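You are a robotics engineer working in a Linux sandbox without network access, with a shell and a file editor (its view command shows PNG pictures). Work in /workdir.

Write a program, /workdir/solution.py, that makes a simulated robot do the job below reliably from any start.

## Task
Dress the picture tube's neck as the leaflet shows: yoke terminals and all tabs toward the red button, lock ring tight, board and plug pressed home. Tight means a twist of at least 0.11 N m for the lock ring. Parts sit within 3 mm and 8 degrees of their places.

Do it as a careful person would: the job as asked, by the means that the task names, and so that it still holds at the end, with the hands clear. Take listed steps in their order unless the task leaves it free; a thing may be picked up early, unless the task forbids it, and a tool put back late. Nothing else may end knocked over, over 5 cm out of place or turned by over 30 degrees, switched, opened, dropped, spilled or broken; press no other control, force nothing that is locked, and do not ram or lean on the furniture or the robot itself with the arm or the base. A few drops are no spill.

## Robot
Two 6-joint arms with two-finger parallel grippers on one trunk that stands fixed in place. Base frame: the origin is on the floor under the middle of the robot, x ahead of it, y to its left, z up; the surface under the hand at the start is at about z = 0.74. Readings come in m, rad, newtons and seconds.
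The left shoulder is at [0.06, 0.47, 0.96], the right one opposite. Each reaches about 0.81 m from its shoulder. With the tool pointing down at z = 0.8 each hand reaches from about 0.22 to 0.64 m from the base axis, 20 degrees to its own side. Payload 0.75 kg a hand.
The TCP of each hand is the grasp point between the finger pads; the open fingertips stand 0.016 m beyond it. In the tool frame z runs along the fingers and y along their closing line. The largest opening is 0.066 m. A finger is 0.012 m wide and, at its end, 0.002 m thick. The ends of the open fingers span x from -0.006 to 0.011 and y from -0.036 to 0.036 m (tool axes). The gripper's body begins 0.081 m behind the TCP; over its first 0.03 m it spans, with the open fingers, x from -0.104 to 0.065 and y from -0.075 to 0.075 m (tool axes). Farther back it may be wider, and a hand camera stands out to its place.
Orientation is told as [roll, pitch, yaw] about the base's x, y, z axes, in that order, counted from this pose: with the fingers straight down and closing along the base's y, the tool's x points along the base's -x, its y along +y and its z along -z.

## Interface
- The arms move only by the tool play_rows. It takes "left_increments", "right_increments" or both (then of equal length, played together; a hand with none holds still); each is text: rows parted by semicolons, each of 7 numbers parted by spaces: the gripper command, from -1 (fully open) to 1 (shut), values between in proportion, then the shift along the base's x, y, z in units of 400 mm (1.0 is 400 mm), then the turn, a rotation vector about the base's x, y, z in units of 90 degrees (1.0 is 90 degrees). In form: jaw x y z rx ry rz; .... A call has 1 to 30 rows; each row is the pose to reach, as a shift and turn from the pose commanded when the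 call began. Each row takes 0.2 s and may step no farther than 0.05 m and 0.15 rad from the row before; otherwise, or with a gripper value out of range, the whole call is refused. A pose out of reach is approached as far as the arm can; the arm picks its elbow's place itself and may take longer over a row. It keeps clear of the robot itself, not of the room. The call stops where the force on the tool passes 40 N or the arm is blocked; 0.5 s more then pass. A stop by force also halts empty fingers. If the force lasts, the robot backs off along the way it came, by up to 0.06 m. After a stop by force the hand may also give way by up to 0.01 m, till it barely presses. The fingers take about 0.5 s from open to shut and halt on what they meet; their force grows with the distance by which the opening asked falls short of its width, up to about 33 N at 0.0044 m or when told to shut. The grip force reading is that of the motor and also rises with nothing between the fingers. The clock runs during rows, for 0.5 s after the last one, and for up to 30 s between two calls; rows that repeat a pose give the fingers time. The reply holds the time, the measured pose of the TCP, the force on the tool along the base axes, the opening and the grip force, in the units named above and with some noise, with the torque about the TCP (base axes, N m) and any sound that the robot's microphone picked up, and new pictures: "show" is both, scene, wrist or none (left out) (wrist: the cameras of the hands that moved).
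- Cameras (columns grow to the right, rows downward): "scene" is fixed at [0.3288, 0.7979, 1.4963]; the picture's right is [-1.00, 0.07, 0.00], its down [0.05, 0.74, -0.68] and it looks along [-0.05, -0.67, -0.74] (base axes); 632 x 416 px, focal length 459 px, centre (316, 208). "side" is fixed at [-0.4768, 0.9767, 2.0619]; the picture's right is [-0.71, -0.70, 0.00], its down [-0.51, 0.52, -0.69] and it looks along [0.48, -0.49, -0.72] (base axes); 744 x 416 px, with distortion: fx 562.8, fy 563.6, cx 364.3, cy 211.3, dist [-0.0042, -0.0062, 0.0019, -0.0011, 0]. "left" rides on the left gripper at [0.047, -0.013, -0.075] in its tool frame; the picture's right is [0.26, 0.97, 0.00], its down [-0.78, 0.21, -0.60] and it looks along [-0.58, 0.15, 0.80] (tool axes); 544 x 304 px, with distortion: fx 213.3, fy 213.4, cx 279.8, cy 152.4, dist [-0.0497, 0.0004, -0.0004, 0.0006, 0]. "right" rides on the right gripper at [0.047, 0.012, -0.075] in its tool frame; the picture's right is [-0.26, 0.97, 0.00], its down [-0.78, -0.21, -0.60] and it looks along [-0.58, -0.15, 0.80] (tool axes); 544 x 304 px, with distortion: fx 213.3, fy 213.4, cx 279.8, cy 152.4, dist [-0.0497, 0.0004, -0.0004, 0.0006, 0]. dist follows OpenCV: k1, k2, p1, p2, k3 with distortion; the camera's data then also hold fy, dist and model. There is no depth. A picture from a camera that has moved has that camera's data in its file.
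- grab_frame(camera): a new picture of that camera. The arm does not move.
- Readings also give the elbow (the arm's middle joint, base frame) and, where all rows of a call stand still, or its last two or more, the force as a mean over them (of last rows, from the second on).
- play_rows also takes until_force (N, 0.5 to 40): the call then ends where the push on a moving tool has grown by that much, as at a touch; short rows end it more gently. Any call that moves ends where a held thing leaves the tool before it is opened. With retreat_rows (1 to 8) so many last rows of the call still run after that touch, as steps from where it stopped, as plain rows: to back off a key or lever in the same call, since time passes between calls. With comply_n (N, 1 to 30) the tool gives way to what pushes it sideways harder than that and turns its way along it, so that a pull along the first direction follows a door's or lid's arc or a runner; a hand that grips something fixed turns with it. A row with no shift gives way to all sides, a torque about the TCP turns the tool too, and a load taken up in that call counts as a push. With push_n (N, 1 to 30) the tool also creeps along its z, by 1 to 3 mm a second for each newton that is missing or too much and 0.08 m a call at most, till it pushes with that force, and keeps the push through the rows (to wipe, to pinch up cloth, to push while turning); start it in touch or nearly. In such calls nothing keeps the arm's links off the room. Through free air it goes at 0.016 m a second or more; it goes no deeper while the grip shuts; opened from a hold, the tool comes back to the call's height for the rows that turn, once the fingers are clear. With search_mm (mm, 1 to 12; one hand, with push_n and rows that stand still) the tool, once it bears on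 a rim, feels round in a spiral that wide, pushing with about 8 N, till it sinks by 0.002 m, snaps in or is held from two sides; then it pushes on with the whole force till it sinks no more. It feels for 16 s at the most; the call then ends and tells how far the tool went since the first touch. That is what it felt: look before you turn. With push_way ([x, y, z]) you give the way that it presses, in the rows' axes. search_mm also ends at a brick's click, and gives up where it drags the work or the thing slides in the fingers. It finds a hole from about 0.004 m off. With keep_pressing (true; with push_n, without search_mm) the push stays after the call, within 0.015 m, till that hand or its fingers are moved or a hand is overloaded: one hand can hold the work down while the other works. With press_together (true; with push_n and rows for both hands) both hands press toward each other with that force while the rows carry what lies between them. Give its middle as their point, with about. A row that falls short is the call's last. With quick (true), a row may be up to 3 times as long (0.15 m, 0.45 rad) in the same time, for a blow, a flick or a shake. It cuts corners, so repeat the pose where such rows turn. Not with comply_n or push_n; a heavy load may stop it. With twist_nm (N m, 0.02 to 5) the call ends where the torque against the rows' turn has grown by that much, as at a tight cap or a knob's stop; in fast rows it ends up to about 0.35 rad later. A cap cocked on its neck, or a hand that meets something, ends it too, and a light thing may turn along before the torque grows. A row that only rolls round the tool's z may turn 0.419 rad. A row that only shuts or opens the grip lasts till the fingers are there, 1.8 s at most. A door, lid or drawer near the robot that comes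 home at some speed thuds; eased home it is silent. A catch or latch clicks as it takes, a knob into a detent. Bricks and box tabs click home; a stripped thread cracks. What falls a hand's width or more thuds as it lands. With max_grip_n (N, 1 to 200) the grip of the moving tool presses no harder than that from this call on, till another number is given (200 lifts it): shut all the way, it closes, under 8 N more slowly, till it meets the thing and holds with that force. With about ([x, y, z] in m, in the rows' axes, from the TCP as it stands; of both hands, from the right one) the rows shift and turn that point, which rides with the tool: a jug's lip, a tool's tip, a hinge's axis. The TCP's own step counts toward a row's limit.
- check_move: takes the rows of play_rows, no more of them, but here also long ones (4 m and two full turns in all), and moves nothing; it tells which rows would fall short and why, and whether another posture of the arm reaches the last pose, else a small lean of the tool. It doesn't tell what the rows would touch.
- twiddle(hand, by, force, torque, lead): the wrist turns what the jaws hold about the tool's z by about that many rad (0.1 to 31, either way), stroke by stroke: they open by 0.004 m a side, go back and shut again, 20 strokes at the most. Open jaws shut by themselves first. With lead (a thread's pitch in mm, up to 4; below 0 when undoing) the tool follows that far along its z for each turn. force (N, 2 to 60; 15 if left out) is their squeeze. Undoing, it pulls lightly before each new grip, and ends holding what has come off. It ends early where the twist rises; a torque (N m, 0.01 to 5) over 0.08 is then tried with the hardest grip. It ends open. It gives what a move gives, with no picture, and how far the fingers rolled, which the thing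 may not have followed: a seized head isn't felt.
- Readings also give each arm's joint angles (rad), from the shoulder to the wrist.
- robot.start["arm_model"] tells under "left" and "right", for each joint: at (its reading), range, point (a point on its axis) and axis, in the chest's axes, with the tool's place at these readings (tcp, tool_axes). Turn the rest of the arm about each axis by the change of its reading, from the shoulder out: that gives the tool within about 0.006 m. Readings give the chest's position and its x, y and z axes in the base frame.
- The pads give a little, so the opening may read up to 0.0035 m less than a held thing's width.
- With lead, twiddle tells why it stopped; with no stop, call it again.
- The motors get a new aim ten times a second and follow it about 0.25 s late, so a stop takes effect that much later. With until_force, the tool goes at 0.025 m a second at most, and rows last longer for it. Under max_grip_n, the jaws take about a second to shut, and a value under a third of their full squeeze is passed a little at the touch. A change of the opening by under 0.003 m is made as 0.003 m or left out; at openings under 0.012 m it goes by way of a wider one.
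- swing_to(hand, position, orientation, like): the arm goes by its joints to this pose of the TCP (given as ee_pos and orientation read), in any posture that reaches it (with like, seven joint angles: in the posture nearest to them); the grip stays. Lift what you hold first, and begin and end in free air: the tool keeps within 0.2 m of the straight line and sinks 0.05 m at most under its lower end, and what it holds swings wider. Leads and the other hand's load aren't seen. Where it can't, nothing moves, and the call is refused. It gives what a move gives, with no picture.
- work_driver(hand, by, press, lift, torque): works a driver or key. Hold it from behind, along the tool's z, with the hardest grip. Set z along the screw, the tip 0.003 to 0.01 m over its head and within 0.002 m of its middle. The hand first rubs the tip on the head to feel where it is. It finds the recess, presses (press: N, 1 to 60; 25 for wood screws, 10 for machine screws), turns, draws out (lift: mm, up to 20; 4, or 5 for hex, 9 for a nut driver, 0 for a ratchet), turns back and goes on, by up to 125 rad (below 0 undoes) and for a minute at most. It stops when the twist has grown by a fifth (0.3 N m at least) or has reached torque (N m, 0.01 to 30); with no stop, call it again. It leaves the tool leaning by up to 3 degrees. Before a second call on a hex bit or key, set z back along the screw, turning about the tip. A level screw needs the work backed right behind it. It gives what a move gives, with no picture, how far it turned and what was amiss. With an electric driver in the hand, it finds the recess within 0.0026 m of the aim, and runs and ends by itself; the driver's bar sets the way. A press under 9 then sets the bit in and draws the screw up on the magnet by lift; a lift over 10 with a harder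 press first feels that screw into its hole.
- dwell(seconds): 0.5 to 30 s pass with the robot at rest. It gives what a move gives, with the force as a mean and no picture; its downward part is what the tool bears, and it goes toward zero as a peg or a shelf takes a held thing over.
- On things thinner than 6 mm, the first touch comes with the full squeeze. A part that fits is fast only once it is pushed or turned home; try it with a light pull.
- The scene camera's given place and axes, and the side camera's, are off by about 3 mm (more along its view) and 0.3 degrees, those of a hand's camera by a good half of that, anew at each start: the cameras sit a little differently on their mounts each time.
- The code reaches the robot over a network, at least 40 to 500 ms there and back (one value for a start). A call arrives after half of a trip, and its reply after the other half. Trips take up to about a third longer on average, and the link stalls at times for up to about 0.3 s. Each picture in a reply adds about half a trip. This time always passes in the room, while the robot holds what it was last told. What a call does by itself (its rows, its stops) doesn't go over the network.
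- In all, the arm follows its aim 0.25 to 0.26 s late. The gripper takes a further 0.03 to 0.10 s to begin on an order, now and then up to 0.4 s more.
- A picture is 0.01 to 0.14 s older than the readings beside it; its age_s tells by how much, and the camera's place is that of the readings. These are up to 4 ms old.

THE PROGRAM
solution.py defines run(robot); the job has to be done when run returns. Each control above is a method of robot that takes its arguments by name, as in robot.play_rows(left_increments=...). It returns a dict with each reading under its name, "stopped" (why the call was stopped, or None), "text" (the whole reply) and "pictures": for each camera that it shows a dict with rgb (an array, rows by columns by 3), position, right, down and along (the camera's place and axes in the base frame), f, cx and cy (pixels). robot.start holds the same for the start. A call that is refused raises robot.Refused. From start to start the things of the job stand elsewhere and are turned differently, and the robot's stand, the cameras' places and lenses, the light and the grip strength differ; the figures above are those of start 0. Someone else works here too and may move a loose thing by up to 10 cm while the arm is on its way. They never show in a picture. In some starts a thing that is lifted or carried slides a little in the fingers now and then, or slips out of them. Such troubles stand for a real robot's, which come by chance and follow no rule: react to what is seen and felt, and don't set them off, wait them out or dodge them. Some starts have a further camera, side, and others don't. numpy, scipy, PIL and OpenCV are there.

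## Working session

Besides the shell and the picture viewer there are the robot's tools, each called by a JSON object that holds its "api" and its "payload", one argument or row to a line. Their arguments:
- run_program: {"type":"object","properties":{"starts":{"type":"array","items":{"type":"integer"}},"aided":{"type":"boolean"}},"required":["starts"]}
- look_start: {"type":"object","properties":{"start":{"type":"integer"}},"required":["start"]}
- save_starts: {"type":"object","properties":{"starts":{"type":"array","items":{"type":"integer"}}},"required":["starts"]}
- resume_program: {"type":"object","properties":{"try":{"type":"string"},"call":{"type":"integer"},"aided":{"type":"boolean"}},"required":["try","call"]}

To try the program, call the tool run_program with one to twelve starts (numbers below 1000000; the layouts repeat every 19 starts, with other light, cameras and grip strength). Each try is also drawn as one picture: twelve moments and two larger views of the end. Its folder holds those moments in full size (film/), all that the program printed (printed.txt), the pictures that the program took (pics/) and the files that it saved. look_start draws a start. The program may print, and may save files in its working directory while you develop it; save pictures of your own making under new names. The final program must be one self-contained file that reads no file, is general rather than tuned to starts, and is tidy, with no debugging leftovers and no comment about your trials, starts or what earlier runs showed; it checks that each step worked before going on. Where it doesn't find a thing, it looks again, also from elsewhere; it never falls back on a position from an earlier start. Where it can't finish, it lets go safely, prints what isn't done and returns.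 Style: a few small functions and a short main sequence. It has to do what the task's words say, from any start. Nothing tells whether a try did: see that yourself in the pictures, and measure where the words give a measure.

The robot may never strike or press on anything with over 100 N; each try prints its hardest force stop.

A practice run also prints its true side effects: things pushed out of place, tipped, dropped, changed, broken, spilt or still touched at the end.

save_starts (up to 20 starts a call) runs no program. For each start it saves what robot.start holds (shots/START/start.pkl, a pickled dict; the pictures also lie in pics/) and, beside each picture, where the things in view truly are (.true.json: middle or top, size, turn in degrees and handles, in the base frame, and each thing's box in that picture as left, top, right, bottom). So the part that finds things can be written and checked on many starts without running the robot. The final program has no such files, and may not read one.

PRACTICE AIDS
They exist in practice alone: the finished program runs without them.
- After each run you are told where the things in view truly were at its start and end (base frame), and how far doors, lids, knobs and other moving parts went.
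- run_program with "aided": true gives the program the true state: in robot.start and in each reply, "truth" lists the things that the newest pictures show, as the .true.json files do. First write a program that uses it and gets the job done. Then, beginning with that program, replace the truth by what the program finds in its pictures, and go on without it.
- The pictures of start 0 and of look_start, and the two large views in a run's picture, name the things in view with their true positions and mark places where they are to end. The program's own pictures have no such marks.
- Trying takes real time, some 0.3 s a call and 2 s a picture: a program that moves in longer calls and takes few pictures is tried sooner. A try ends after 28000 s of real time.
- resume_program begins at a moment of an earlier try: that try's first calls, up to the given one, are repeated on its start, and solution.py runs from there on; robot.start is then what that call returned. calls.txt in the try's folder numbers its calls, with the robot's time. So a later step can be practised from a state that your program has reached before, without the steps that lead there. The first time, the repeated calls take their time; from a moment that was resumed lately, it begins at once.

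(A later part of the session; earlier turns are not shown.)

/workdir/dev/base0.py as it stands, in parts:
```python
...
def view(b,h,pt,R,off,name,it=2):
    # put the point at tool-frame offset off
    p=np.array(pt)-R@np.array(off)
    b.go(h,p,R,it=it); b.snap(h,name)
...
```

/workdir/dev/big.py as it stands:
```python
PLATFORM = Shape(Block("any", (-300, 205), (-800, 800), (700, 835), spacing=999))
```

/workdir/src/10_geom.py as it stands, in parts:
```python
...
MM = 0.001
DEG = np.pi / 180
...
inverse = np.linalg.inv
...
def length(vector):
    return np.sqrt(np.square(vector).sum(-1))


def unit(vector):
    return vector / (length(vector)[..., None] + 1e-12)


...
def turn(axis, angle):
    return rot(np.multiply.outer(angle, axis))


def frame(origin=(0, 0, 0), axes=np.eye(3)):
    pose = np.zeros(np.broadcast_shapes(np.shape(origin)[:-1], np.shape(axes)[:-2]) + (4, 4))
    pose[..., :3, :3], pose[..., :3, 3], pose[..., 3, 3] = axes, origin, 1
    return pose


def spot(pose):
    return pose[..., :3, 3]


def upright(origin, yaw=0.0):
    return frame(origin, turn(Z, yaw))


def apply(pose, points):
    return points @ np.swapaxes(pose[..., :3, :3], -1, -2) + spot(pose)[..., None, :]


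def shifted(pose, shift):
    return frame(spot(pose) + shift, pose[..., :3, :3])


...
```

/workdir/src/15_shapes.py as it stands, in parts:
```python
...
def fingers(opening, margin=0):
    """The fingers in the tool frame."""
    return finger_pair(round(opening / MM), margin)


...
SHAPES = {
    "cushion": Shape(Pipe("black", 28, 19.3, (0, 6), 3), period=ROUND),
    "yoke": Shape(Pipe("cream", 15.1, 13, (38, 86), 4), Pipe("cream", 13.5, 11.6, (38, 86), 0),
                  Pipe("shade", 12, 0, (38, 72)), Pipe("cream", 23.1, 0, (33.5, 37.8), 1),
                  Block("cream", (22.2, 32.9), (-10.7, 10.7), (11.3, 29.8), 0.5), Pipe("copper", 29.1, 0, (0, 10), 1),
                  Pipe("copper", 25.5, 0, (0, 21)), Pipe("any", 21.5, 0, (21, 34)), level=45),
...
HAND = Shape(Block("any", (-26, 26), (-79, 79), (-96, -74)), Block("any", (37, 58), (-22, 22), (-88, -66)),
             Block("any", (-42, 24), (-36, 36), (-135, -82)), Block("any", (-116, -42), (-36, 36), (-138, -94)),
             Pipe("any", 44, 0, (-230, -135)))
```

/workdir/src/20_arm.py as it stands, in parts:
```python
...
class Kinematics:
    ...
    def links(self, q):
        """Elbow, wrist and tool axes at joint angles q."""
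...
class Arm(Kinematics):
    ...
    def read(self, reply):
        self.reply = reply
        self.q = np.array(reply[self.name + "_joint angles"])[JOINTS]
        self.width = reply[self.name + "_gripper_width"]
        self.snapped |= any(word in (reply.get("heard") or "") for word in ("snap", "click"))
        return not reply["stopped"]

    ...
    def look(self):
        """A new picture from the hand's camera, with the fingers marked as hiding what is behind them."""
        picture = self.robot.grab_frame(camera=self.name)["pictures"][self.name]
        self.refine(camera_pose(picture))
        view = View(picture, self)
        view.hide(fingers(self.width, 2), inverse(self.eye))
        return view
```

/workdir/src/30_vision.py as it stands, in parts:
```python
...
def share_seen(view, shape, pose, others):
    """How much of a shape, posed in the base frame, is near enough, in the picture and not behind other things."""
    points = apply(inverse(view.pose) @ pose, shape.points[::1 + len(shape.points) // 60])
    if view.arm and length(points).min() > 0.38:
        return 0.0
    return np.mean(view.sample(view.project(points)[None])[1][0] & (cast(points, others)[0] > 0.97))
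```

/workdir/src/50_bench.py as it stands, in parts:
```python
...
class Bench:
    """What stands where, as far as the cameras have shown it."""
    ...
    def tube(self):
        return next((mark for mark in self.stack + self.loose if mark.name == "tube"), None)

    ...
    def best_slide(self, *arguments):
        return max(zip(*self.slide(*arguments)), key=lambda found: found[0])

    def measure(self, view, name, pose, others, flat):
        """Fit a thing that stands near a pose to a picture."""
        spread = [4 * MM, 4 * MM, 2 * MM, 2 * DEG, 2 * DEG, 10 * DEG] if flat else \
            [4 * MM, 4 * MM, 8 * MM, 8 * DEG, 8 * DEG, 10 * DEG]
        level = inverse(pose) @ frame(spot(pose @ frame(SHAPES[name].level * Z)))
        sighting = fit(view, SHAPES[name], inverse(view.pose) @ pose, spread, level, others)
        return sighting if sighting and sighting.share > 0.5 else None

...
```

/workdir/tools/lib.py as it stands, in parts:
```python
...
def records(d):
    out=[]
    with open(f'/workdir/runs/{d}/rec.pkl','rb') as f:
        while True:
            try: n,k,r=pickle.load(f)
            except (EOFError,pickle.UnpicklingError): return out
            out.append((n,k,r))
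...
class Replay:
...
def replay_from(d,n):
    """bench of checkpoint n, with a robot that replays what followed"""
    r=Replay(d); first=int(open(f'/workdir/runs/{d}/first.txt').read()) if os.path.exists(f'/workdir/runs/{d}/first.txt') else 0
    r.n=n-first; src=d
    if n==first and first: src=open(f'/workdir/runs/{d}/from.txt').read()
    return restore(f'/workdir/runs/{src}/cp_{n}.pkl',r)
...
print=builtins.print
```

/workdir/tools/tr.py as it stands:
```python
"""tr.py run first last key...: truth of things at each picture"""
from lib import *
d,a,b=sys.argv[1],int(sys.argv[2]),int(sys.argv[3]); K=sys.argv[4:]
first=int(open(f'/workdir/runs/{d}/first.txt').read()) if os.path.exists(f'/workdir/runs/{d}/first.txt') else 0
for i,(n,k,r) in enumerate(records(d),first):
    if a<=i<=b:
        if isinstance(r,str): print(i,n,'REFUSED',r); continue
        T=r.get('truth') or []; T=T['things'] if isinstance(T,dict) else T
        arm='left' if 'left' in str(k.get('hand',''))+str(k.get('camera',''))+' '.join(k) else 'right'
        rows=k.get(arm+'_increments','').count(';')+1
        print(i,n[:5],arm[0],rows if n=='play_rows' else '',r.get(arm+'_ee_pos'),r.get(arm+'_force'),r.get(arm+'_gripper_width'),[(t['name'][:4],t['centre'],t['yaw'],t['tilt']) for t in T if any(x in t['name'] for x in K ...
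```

```bash
cd /workdir; grep -h "^cushion \(left\|right\)" -A4 runs/04[89]*/log.txt runs/05*/log.txt runs/06*/log.txt | grep "^cushion\|cushion \[" | awk '/^cushion/{l=$6" "$7; next} l{print l, $2; l=""}' | sort -n | awk '{a[$1" "$2]=a[$1" "$2]" "$3} END{for(k in a) print k":"a[k]}' | sort -n; cat tools/pic.py; sed -n 1,40p runs/061_start190/log.txt | cut -c1-140
```

```text
0 False: [0.67]
8 False: [0.57] cushion
8 True: [0.14] [0.53] [0.61] [0.61] [0.64] [0.65] [0.66] [0.68] [0.71] [0.72] [0.74]
24 True: [0.52] [0.59] [0.65] [0.67]
32 True: [0.24] [0.68]
40 True: [0.25] [0.41] [0.44] [0.45] [0.46] [0.46] [0.47] [0.49] [0.51] [0.52] [0.52] [0.52] [0.57] [0.57] [0.57] [0.57] [0.59] [0.5] [0.61] [0.62] [0.63] [0.65] [0.65] [0.66] [0.69]
"""pic.py run cols scale [l,t,r,b] call...: the pictures of these calls (or a-b), turned by 180 degrees"""
from lib import *
a=sys.argv[1:]; d=a[0]; cols=int(a[1]); s=float(a[2]); a=a[3:]; crop=None
if ',' in a[0]: crop=list(map(int,a[0].split(','))); a=a[1:]
want=[i for x in a for i in (range(int(x.split('-')[0]),int(x.split('-')[1])+1) if '-' in x else [int(x)])]
first=int(open(f'/workdir/runs/{d}/first.txt').read()) if os.path.exists(f'/workdir/runs/{d}/first.txt') else 0
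ims=[]
for i,(n,k,r) in enumerate(records(d),first):
    if i in want and not isinstance(r,str):
        for c,p in decoded(r)['pictures'].items():
            im=p['rgb'] if c in('scene','side') else p['rgb'][::-1,::-1]
            im=cv2.resize(im,(544,304))
            if crop: im=im[crop[1]:crop[3],crop[0]:crop[2]]
            im=(255*(im/255)**.75).astype(np.uint8)
            ims.append(label(cv2.resize(im,None,fx=s,fy=s,interpolation=cv2.INTER_CUBIC),f'{i} {c}'))
sheet(ims,cols)
   found yoke 0.69 [475.4  369.64 748.  ] 119.99999999999802
   found holder 0.75 [ 513.26 -128.42  748.  ] -9.664966041842561e-16
   found cushion 0.69 [340.48 309.33 756.  ] -3.912859088944382e-15
   found spacer 0.59 [426.87 465.02 756.  ] -1.2381062008170871e-15
   found spacer 0.57 [341.11 -11.91 756.  ] -4.4353325425643646e-17
   found lock ring 0.55 [442.01   7.11 748.  ] 8.684712141988794e-15
   found plug 0.48 [ 393.95 -143.07  754.  ] -139.99423183154724
   found board 0.54 [509.97 -31.2  748.  ] -1.5209678268668828e-17
   turned plug 0.71 179.9999999999427
   examined plug [ 378.74 -150.99  753.89] slant 88 [np.float64(0.75), np.float64(0.86), np.float64(0.93)]
== checkpoint 60 cushion cpu 55
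cushion left cost 0.80 lean 40 True [ 0.38  0.71  1.71  0.22  1.39 -2.92] cpu 64 135.5
   mark [ 0.03 -0.34  0.21  0.34 -0.77 -0.  ] True 0.78
   mark [-0.   -0.41  0.1   0.   -0.07 -0.  ] True 0.72
   width 0.0474 0.055 0.7 [-0.07 -0.2   0.54  0.11  0.1   0.02]
   cushion [0.65] [ 1.44  0.   -0.    0.    0.    0.  ]
  [81] text: heard: thud
DROPPED cushion from [416. 207. 962.] -> [('rubber cu', (0.43, 0.237, 0.772), -43.0, 58)]
   cushion [0.02] [10.06 -1.44 -0.   -0.    0.   -0.  ]
  setback: the cushion has slipped out of the fingers.
   shoulder 64 0.9885429
   shoulder 64 0.9487397
   shoulder 64 0.60455775
   shoulder 64 1.0
   shoulder 60 1.0
  setback: the cushion is not seen to sit right.
   examined cushion [477.63 122.03 780.96] slant 48 [np.float64(0.69)]
  lost: the cushion is nowhere to be seen
RESULT ('cushion', False, 2)
== checkpoint 426 board cpu 235
   pads [np.float64(1.44), np.float64(-0.38)]
   examined board [509.23 -32.57 749.22] slant 0 [np.float64(0.69), np.float64(0.8), np.float64(0.74)]
   direct 2.8150797019418694 ferry 0.21727350214141994 48 264.530600007
board right cost 0.22 lean 23 True [ 0.86  1.09  0.8  -0.33  1.05  1.05] cpu 265 837.7
   mark [ 0.04  0.02  0.63 -0.24  0.23 -0.  ] True 0.76
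   mark [ 0.14  0.1  -0.04  0.    0.02  0.01] True 0.71
   width 0.0449 0.046 29.8 [-1.75  2.1  -1.26 -0.36 -0.26  0.21]
   grip [0.57 0.19 0.35 0.6  0.56] 5 0.6 [ 0.03  0.22 -1.29 -1.42 -0.49  0.24] 0.0449
  [468] text: heard: thud
DROPPED board from [505. -20. 846.] -> [('neck boar', (0.5, -0.018, 0.76), -90.0, 0)]
```

```bash
cd /workdir/tools; python - <<'E'
from lib import *
R=records('061_start190')
print([i for i,(n,k,r) in enumerate(R) if n=='grab_frame' and 80<i<426])
E
python pic.py 061_start190 4 0.7 92-150
```

```text
[85, 86, 91, 97, 99, 103, 107, 112, 117, 122, 126, 129, 132, 135, 138, 140, 143, 146, 149, 152, 155, 157, 159, 162, 167, 171, 173, 176, 179, 181, 185, 188, 192, 194, 198, 202, 206, 210, 213, 216, 220, 224, 228, 233, 237, 240, 244, 248, 250, 253, 256, 258, 261, 264, 268, 271, 274, 276, 279, 283, 286, 288, 290, 293, 296, 298, 300, 303, 306, 309, 312, 315, 318, 322, 325, 328, 331, 336, 340, 344, 348, 352, 356, 358, 362, 366, 370, 374, 378, 380, 382, 384, 389, 393, 395, 399, 401, 406, 410, 413, 418, 421, 425]
```

View /workdir/v/a.png

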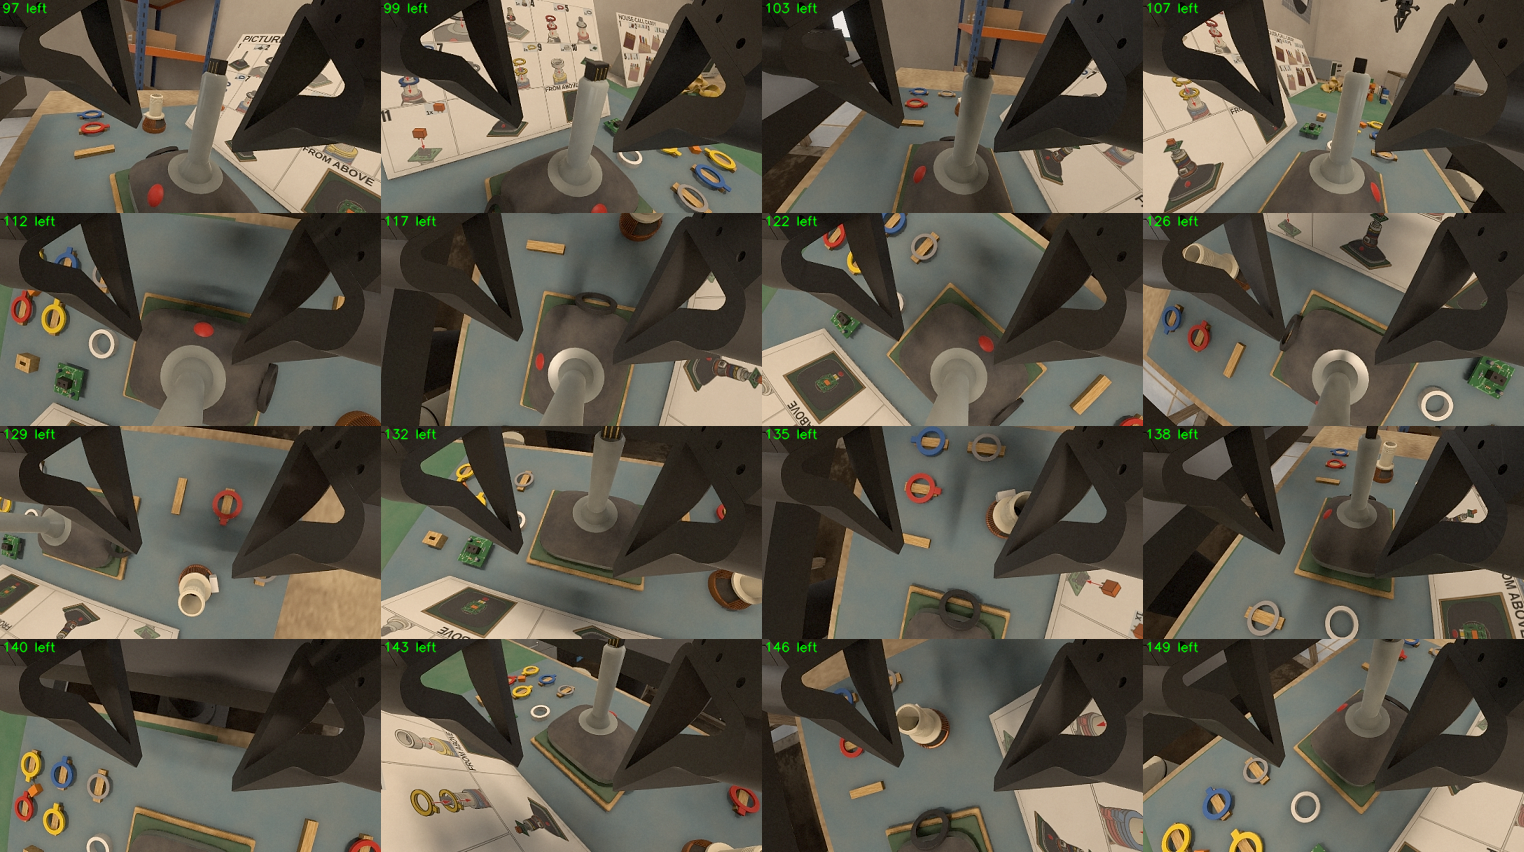

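```bash
cd /workdir/tools; for d in 052_start112 052_start123; do n=$(grep -m1 "STOP.*left the tool" ../runs/$d/log.txt | sed 's/.*\[\([0-9]*\)\].*/\1/'); echo == $d $n; python tr.py $d $((n-7)) $((n+1)) "neck b" | cut -c1-230; done; grep -l "left the tool" ../runs/0[0-5]*/log.txt ../runs/0[0-5]*/printed.txt
```

```text
== 052_start112 753
746 play_ l 4 [0.2681, 0.0538, 0.7824] [-2.5, 3.5, -0.1] 0.0255 [('neck', [0.267, 0.049, 0.76], 30.0, 0)]  
747 play_ l 4 [0.269, 0.053, 0.7794] [2.8, -4.2, -1.2] 0.0255 [('neck', [0.267, 0.049, 0.76], 30.0, 0)]  
748 play_ l 4 [0.2684, 0.0519, 0.7814] [1.8, -3.7, -1.2] 0.0255 [('neck', [0.267, 0.049, 0.76], 30.0, 0)]  
749 play_ l 4 [0.2691, 0.0541, 0.7814] [2.0, -2.5, -0.9] 0.0255 [('neck', [0.267, 0.049, 0.76], 30.0, 0)]  
750 play_ l 3 [0.2688, 0.0537, 0.7815] [0.5, -1.9, -0.2] 0.0112 [('neck', [0.267, 0.049, 0.761], 30.0, 0)]  
751 play_ l 11 [0.2717, 0.0582, 0.8264] [-1.7, 2.6, -0.1] 0.0112 [('neck', [0.269, 0.053, 0.806], 30.0, 0)]  
752 grab_ l  None None None [('neck', [0.269, 0.053, 0.806], 30.0, 0)]  
753 swing l  [0.3468, 0.0763, 0.9698] [0.9, -0.6, 3.6] 0.0 [('neck', [0.324, 0.069, 0.765], -171.0, 46)] stopped (left hand): the held thing left the tool; the commanded pose is now the measured one thud
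754 swing l  [0.3102, 0.0556, 0.902] [-5.1, 8.8, -1.1] 0.0 [('neck', [0.324, 0.069, 0.765], -171.0, 46)]  
== 052_start123 734
727 play_ r 4 [0.4331, -0.1436, 0.7829] [-0.7, -0.8, -1.0] 0.0257 [('neck', [0.433, -0.144, 0.76], 80.0, 0)]  
728 play_ r 4 [0.4314, -0.1449, 0.7821] [2.6, 3.7, -1.8] 0.0257 [('neck', [0.433, -0.144, 0.76], 80.0, 0)]  
729 play_ r 4 [0.4324, -0.1446, 0.7825] [0.8, 0.8, -1.3] 0.0257 [('neck', [0.433, -0.144, 0.76], 80.0, 0)]  
730 play_ r 3 [0.4327, -0.1452, 0.7829] [-0.8, -2.0, 0.3] 0.0115 [('neck', [0.433, -0.144, 0.761], 81.0, 1)]  
731 play_ r 11 [0.4349, -0.1413, 0.829] [1.9, 2.4, -0.2] 0.0115 [('neck', [0.435, -0.14, 0.805], 81.0, 1)]  
732 grab_ r  None None None [('neck', [0.435, -0.14, 0.805], 81.0, 1)]  
733 swing r  [0.4793, -0.0975, 0.9443] [-0.2, -0.4, -3.2] 0.0115 [('neck', [0.485, -0.092, 0.921], 82.0, 18)]  
734 swing r  [0.4742, -0.0839, 0.9711] [11.9, 10.6, 1.2] 0.0 [('neck', [0.483, -0.057, 0.761], 92.0, 179)] stopped (right hand): the held thing left the tool; the commanded pose is now the measured one thud
735 swing r  [0.4884, -0.1029, 0.8952] [-0.8, -0.9, 2.0] 0.0 [('neck', [0.483, -0.057, 0.761], 92.0, 179)]  
../runs/052_start112/log.txt
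../runs/052_start123/log.txt
../runs/032_start3/printed.txt
../runs/052_start112/printed.txt
../runs/052_start123/printed.txt
```

```bash
cd /workdir/tools; sed -n 20,62p ../runs/061_start193/log.txt | grep -n "found\|exam\|^cushion" | cut -c1-150; python tr.py 061_start193 150 198 rubber | grep -v swing | cut -c1-150 | awk 'NR%2==0' | head -24; python pic.py 061_start193 4 0.7 150-198
```

```text
15:   examined cushion [397.13  -6.7  826.53] slant 45 []
16:   found cushion 0.48 [482.97  44.53 756.  ] 6.264650295972195e-16
18:cushion left cost 2.18 lean 8 True [ 0.81  1.06  0.82 -0.1   1.19 -2.5 ] cpu 107 293.4
24:   found cushion 0.62 [477.43  50.   756.  ] -2.4824823363183654e-16
26:cushion left cost 2.50 lean 0 False [ 0.8   1.07  0.81 -0.07  1.23 -2.52] cpu 120 348.8
35:   found cushion 0.57 [478.29  36.22 756.  ] 3.688728244194094e-15
37:   examined board [ 427.48 -138.4   747.7 ] slant 0 [np.float64(0.73), np.float64(0.78), np.float64(0.82)]
153 play_ l 6 [0.4794, 0.0533, 0.7882] [-8.6, 8.6, 0.8] 0.066 [('rubb', [0.483, 0.047, 0.758], 90.0, 164)]  
155 play_ l 4 [0.478, 0.0532, 0.7826] [-0.8, 0.6, -1.7] 0.066 [('rubb', [0.483, 0.047, 0.758], 90.0, 164)]  
157 play_ l 4 [0.4798, 0.052, 0.7854] [3.6, -3.1, -0.2] 0.066 [('rubb', [0.483, 0.047, 0.758], 90.0, 164)]  
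159 play_ l 4 [0.479, 0.0535, 0.7835] [-5.9, 6.0, 0.0] 0.066 [('rubb', [0.483, 0.047, 0.758], 90.0, 164)]  
161 play_ l 5 [0.4816, 0.052, 0.7671] [1.6, -1.6, -0.6] 0.066 [('rubb', [0.483, 0.047, 0.758], 90.0, 164)]  
163 play_ l 4 [0.482, 0.0521, 0.7665] [6.4, -8.1, -1.9] 0.066 [('rubb', [0.483, 0.047, 0.758], 90.0, 164)]  
165 play_ l 4 [0.4814, 0.0532, 0.766] [6.3, -6.1, -1.1] 0.066 [('rubb', [0.483, 0.047, 0.758], 90.0, 164)]  
167 play_ l 11 [0.4791, 0.054, 0.8106] [8.1, -8.9, -0.9] 0.0468 [('rubb', [0.478, 0.05, 0.755], 87.0, 173)]  
169 play_ l 3 [0.4784, 0.0539, 0.8122] [-2.8, 3.6, -0.3] 0.0 [('rubb', [0.478, 0.05, 0.755], 87.0, 173)]  
171 play_ l 3 [0.4741, 0.0553, 0.8528] [1.5, -1.3, -1.7] 0.0655 [('rubb', [0.478, 0.05, 0.755], 87.0, 173)]  
175 play_ l 3 [0.3445, 0.2333, 0.9052] [3.3, -3.3, -1.0] 0.0655 [('rubb', [0.478, 0.05, 0.755], 87.0, 173)]  
179 play_ l 6 [0.4731, 0.0576, 0.7782] [0.8, -1.6, -0.2] 0.0655 [('rubb', [0.478, 0.05, 0.755], 87.0, 173)]  
181 play_ l 4 [0.4745, 0.0558, 0.7821] [-6.2, 6.3, -0.2] 0.0655 [('rubb', [0.478, 0.05, 0.755], 87.0, 173)]  
183 play_ l 4 [0.4732, 0.0571, 0.7801] [-6.2, 7.3, -1.3] 0.0655 [('rubb', [0.478, 0.05, 0.755], 87.0, 173)]  
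185 play_ l 5 [0.4772, 0.0545, 0.7663] [-2.0, 1.7, 1.3] 0.0655 [('rubb', [0.479, 0.05, 0.755], 87.0, 172)]  
187 play_ l 4 [0.4785, 0.0546, 0.7643] [0.1, 0.2, 4.8] 0.0653 [('rubb', [0.479, 0.05, 0.755], 87.0, 172)]  
189 play_ l 4 [0.4779, 0.0549, 0.7644] [0.0, -0.3, 4.5] 0.0655 [('rubb', [0.479, 0.05, 0.755], 87.0, 172)]  
191 play_ l 3 [0.4783, 0.0552, 0.7645] [2.7, -2.5, -1.4] 0.0452 [('rubb', [0.478, 0.049, 0.754], 88.0, 174)]  
193 grab_ l  None None None [('rubb', [0.479, 0.048, 0.755], 89.0, 172)]  
195 play_ l 11 [0.4703, 0.0535, 0.8553] [-3.6, 4.6, 1.2] 0.0 [('rubb', [0.479, 0.048, 0.755], 89.0, 172)]  
```

View /workdir/v/a.png

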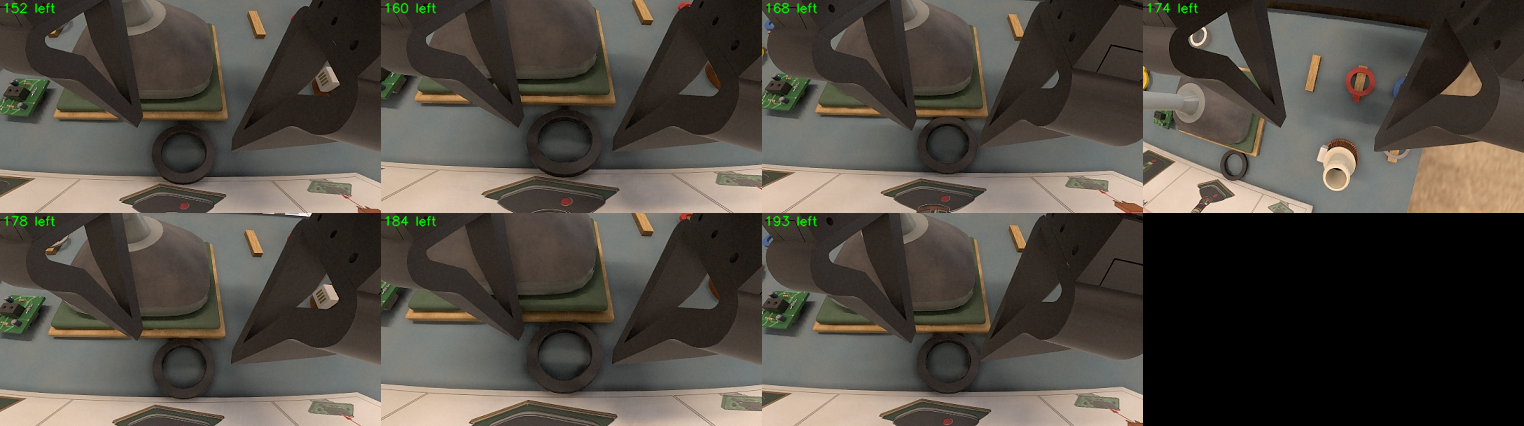

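```bash
cd /workdir/tools; sed -n 60,100p lib.py; cat blk.py; ls ../runs/061_start190 | tr '\n' ' '
```

```text
def compare(bench,s):
    TP=true_poses(s); t=[x for x in truth(s) if 'plug' in x['name']][0]; TP.append(('plug',upright(t['centre'],t['yaw']*DEG)))
    shift=spot(bench.tube.pose)-spot(TP[0][1]) if bench.tube else 0*Z; print(' tube shift',shift*1e3,'missing',bench.missing()); 
    T=bench.tube.pose@inverse(TP[0][1]) if bench.tube else np.eye(4)
    for m in bench.loose+bench.stack:
        P=min([T@P for n,P in TP if n==m.name],key=lambda P:length(spot(P)-spot(m.pose)))
        if m.name=='plug': o=np.r_[(spot(m.pose@frame(4*MM*Z))-spot(P))*1e3,slant(m.pose)/DEG-t['tilt'],m.pose[2,1]/DEG,wrap(np.arctan2(m.pose[1,1],m.pose[0,1])-t['yaw']*DEG,np.pi)/DEG]
        else: o=offset(P,m.pose)*[1e3,1e3,1e3,57,57,57]; o[5]=wrap(o[5],m.shape.period*57.3) if m.shape.period else 0
        if length(o[:3])>1.5 or length(o[3:])>3 or len(m.sightings)<2 or os.environ.get('ALL'): print(f'   {m.name:12s} n={len(m.sightings)}',o.round(1),'flat' if m.spread is FLAT else 'loose')
exec(open('/workdir/dev/rec.py').read())
def replay_from(d,n):
    """bench of checkpoint n, with a robot that replays what followed"""
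    r=Replay(d); first=int(open(f'/workdir/runs/{d}/first.txt').read()) if os.path.exists(f'/workdir/runs/{d}/first.txt') else 0
    r.n=n-first; src=d
    if n==first and first: src=open(f'/workdir/runs/{d}/from.txt').read()
    return restore(f'/workdir/runs/{src}/cp_{n}.pkl',r)
np.set_printoptions(precision=2,suppress=True,linewidth=220)
print=builtins.print
from lib import *
import lib
exec(open('/workdir/dev/big.py').read(),lib.__dict__)
b=replay_from('060_start181',707)
_s=Arm.settle
def settle(arm,goal,within=.7*MM):
    try: _s(arm,goal,within)
    except Trouble:
        print('blocked: goal-pose',(spot(goal)-spot(arm.pose))*1e3,arm.reply['right_force'],b.robot.n)
        for nm,T in (('goal',goal),('now',arm.pose)):
            P=apply(T,fingers(arm.width).points); H=apply(T,HAND.points)
            d=JOB_BOARD.distance(frame(spot(b.tube.pose)),P); i=d.argmin()
            print(' ',nm,'finger-board %.1f'%(d[i]*1e3),P[i]*1e3,'lowest',P[P[:,2].argmin()]*1e3,'hand low',H[H[:,2].argmin()]*1e3,[round(s.distance(p,P).min()*1e3) for s,p in b.fixtures if s.distance(p,P).min()<.03],T[:3,2],T[:3,1])
        raise
Arm.settle=settle
try: fit_part(b,12)
except Exception as e: print('end',repr(e))
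bias.txt calls.txt cp_426.pkl cp_474.pkl cp_570.pkl cp_60.pkl cp_601.pkl film film.png log.txt pics printed.txt rec.pkl solution.py 
```

```bash
cd /workdir/tools; cat > lean.py <<'E'
from lib import *
d,cp,a,z=sys.argv[1],*map(int,sys.argv[2:5]); name='cushion'
b=replay_from(d,cp); R=b.robot.R; b.loose=[m for m in b.loose if m.name!=name]
def leaning(tube):
    rim=[(65,y,0) for y in (-35,35)]+[(-65,y,180) for y in (-35,35)]+[(x,82*s,90*s) for x in (-25,25) for s in (-1,1)]+[(50*i,66*j,np.arctan2(j,i)/DEG) for i in (-1,1) for j in (-1,1)]
    return [tube@upright((x*MM,y*MM,30*MM),yaw*DEG)@frame(0*Z,turn(Y,52*DEG)) for x,y,yaw in rim]
ims=[]
for i,(n,k,r) in enumerate(R):
    if isinstance(r,str) or i<cp: continue
    for arm in b.arms:
        if n!='grab_frame': arm.read(r)
    if n=='grab_frame' and a<=i<=z and k['camera'] in('left','right'):
        arm=[x for x in b.arms if x.name==k['camera']][0]; b.robot.n=i-1; view=arm.look(); out=[]; t=time.process_time()
        T=r['truth']; T=T['things'] if isinstance(T,dict) else T; T=[np.array(x['centre']) for x in T if 'cushion' in x['name']]
        for pose in leaning(b.tube.pose):
            if share_seen(view,SHAPES[name],pose,[(b.tube.shape,inverse(view.pose)@shifted(b.tube.pose,-8*MM*Z))])<.7 or pose[:3,2]@unit(spot(view.pose)-spot(pose))<.5: continue
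            s,pose=b.best_slide(view,name,pose,25*MM); 
            if s>.15:
                s,pose=b.best_slide(view,name,pose,8*MM); m=b.measure(view,name,pose,[],False)
                out.append((round(float(s),2),T and round(length(spot(pose)-T[0])*1e3),m and round(float(m.share),2)))
        if out: print(i,out,'%.1f'%(time.process_time()-t))
E
python lean.py 061_start190 60 97 425
```

```text
97 [(0.37, 86, None)] 0.0
112 [(0.24, 137, None)] 0.0
117 [(0.4, 11, 0.51), (0.39, 11, 0.51)] 0.1
122 [(0.38, 99, None), (0.25, 148, None)] 0.1
126 [(0.2, 58, None)] 0.0
129 [(0.28, 58, None)] 0.0
132 [(0.26, 148, None)] 0.0
135 [(0.44, 9, None), (0.44, 8, None), (0.18, 57, None)] 0.1
138 [(0.22, 141, None)] 0.0
143 [(0.18, 138, None)] 0.0
146 [(0.51, 9, None), (0.51, 10, None)] 0.0
149 [(0.17, 144, None), (0.15, 144, None)] 0.0
152 [(0.43, 8, 0.51), (0.19, 41, None)] 0.0
155 [(0.16, 120, None), (0.2, 140, None)] 0.0
157 [(0.2, 142, None), (0.24, 140, None)] 0.0
159 [(0.16, 141, None), (0.16, 142, None), (0.17, 141, None)] 0.1
171 [(0.4, 8, 0.51), (0.4, 8, None)] 0.0
173 [(0.42, 73, None), (0.15, 116, None)] 0.0
192 [(0.36, 9, None), (0.35, 9, None), (0.15, 55, None)] 0.1
206 [(0.16, 112, None), (0.17, 127, None)] 0.0
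244 [(0.41, 11, None)] 0.0
264 [(0.27, 100, None)] 0.0
268 [(0.26, 60, None)] 0.0
276 [(0.24, 146, None)] 0.0
283 [(0.23, 68, None)] 0.0
300 [(0.26, 141, None)] 0.0
303 [(0.18, 141, None)] 0.0
312 [(0.22, 143, None), (0.27, 142, None)] 0.1
331 [(0.17, 130, None)] 0.0
336 [(0.52, 11, None), (0.21, 51, None)] 0.1
340 [(0.14, 132, None), (0.19, 138, None)] 0.1
344 [(0.54, 9, 0.56)] 0.0
348 [(0.18, 182, None)] 0.0
352 [(0.53, 8, 0.57)] 0.0
356 [(0.27, 181, None)] 0.0
```

```bash
cd /workdir/tools; grep -h "robot's body\|REFUSED" ../runs/05*/log.txt ../runs/06*/log.txt | sed 's/\[[0-9]*\]//; s/row [0-9]*//g; s/short by.*//' | cut -c1-140 | sort | uniq -c; grep -l "robot's body" ../runs/0*/log.txt; python - <<'E'
from lib import *
for d in ('061_start201','061_start202'):
    R=records(d); b=Bench(Replay(d))
    for i,(n,k,r) in enumerate(R):
        if not isinstance(r,str) and "robot's body" in r.get('text',''):
            arm=b.arms[0] if 'left' in str(k.get('hand',''))+' '.join(k) else b.arms[1]; arm.read(r)
            H=apply(arm.pose,HAND.points); F=apply(arm.pose,fingers(.066).points); e,w,_=arm.links(arm.q)
            print(d,i,n,arm.name,arm.q,'tcp',spot(arm.pose),'hand minx',H[H[:,0].argmin()],'fing',F[F[:,0].argmin()],'wrist',w,'elbow',e,r[arm.name+'_force'])
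E
```

```text
      1    STOP swing_to stopped (left hand): the arm was blocked (hand on the robot's body); the commanded pose is now the measured one
      4    STOP swing_to stopped (right hand): the arm was blocked (hand on the robot's body); the commanded pose is now the measured one
      3    text: left hand out of reach, approached as far as the arm can:  (: the arm would meet the robot's body; 
      6    text: right hand out of reach, approached as far as the arm can:  (: the arm would meet the robot's body; 
      1   setback: the left arm was stopped: stopped (left hand): the arm was blocked (hand on the robot's body); the commanded pose is now the meas
      4   setback: the right arm was stopped: stopped (right hand): the arm was blocked (hand on the robot's body); the commanded pose is now the me
     50 REFUSED play_rows  steps farther than a can; nothing moved
    100 REFUSED swing_to it found no way there; nothing moved
../runs/047_start10/log.txt
../runs/061_start201/log.txt
../runs/061_start202/log.txt
../runs/061_start208/log.txt
061_start201 272 play_rows left [-0.98 -0.21  2.59  0.49  1.22  0.48] tcp [0.2  0.53 0.88] hand minx [0.11 0.59 0.94] fing [0.13 0.57 0.91] wrist [0.17 0.64 1.05] elbow [0.06 0.47 1.27] [1.4, 0.4, 1.9]
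061_start201 273 swing_to left [-0.99 -0.21  2.6   0.49  1.22  0.5 ] tcp [0.2  0.53 0.88] hand minx [0.11 0.58 0.94] fing [0.13 0.57 0.91] wrist [0.17 0.64 1.05] elbow [0.06 0.47 1.27] [0.0, 1.3, -0.3]
061_start201 379 play_rows right [-0.64 -0.2   2.61  0.5   1.21  0.62] tcp [ 0.21 -0.47  0.88] hand minx [ 0.14 -0.5   0.96] fing [ 0.15 -0.48  0.95] wrist [ 0.22 -0.59  1.04] elbow [ 0.06 -0.47  1.27] [6.0, -1.8, -2.1]
061_start201 381 play_rows right [-0.64 -0.21  2.61  0.49  1.21  0.63] tcp [ 0.21 -0.47  0.88] hand minx [ 0.14 -0.5   0.96] fing [ 0.15 -0.48  0.95] wrist [ 0.22 -0.59  1.05] elbow [ 0.06 -0.47  1.27] [4.8, -2.6, -2.8]
061_start202 299 play_rows right [-0.98 -0.22  2.58  0.5   1.25  0.47] tcp [ 0.21 -0.53  0.89] hand minx [ 0.11 -0.59  0.95] fing [ 0.13 -0.57  0.91] wrist [ 0.17 -0.64  1.05] elbow [ 0.06 -0.46  1.27] [5.0, -8.0, -1.1]
061_start202 300 swing_to right [-0.98 -0.22  2.58  0.5   1.25  0.47] tcp [ 0.21 -0.53  0.89] hand minx [ 0.11 -0.59  0.95] fing [ 0.13 -0.57  0.91] wrist [ 0.17 -0.64  1.05] elbow [ 0.06 -0.46  1.27] [-0.3, 0.4, -0.9]
061_start202 405 play_rows right [-0.98 -0.21  2.59  0.51  1.26  0.47] tcp [ 0.21 -0.52  0.89] hand minx [ 0.11 -0.58  0.94] fing [ 0.13 -0.57  0.91] wrist [ 0.17 -0.64  1.05] elbow [ 0.06 -0.47  1.27] [5.6, -7.1, -0.6]
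061_start202 406 swing_to right [-0.98 -0.21  2.59  0.51  1.26  0.47] tcp [ 0.21 -0.52  0.89] hand minx [ 0.11 -0.58  0.94] fing [ 0.13 -0.57  0.91] wrist [ 0.17 -0.64  1.05] elbow [ 0.06 -0.47  1.27] [1.3, 0.8, 1.1]
061_start202 514 play_rows right [-0.98 -0.22  2.59  0.51  1.26  0.47] tcp [ 0.21 -0.52  0.89] hand minx [ 0.11 -0.58  0.95] fing [ 0.13 -0.57  0.91] wrist [ 0.17 -0.64  1.05] elbow [ 0.06 -0.46  1.27] [3.7, -7.9, 2.3]
061_start202 515 swing_to right [-0.98 -0.22  2.59  0.51  1.25  0.47] tcp [ 0.21 -0.52  0.89] hand minx [ 0.11 -0.58  0.95] fing [ 0.13 -0.57  0.91] wrist [ 0.17 -0.64  1.05] elbow [ 0.06 -0.46  1.27] [0.8, 0.0, 0.9]
061_start202 617 play_rows right [-0.95 -0.22  2.58  0.5   1.25  0.41] tcp [ 0.21 -0.52  0.89] hand minx [ 0.11 -0.59  0.94] fing [ 0.14 -0.57  0.91] wrist [ 0.18 -0.64  1.05] elbow [ 0.06 -0.46  1.27] [5.4, -6.3, -0.2]
061_start202 618 swing_to right [-0.96 -0.22  2.59  0.5   1.25  0.41] tcp [ 0.21 -0.52  0.89] hand minx [ 0.11 -0.59  0.94] fing [ 0.14 -0.57  0.91] wrist [ 0.18 -0.64  1.05] elbow [ 0.06 -0.46  1.27] [0.9, -0.5, -0.4]
```

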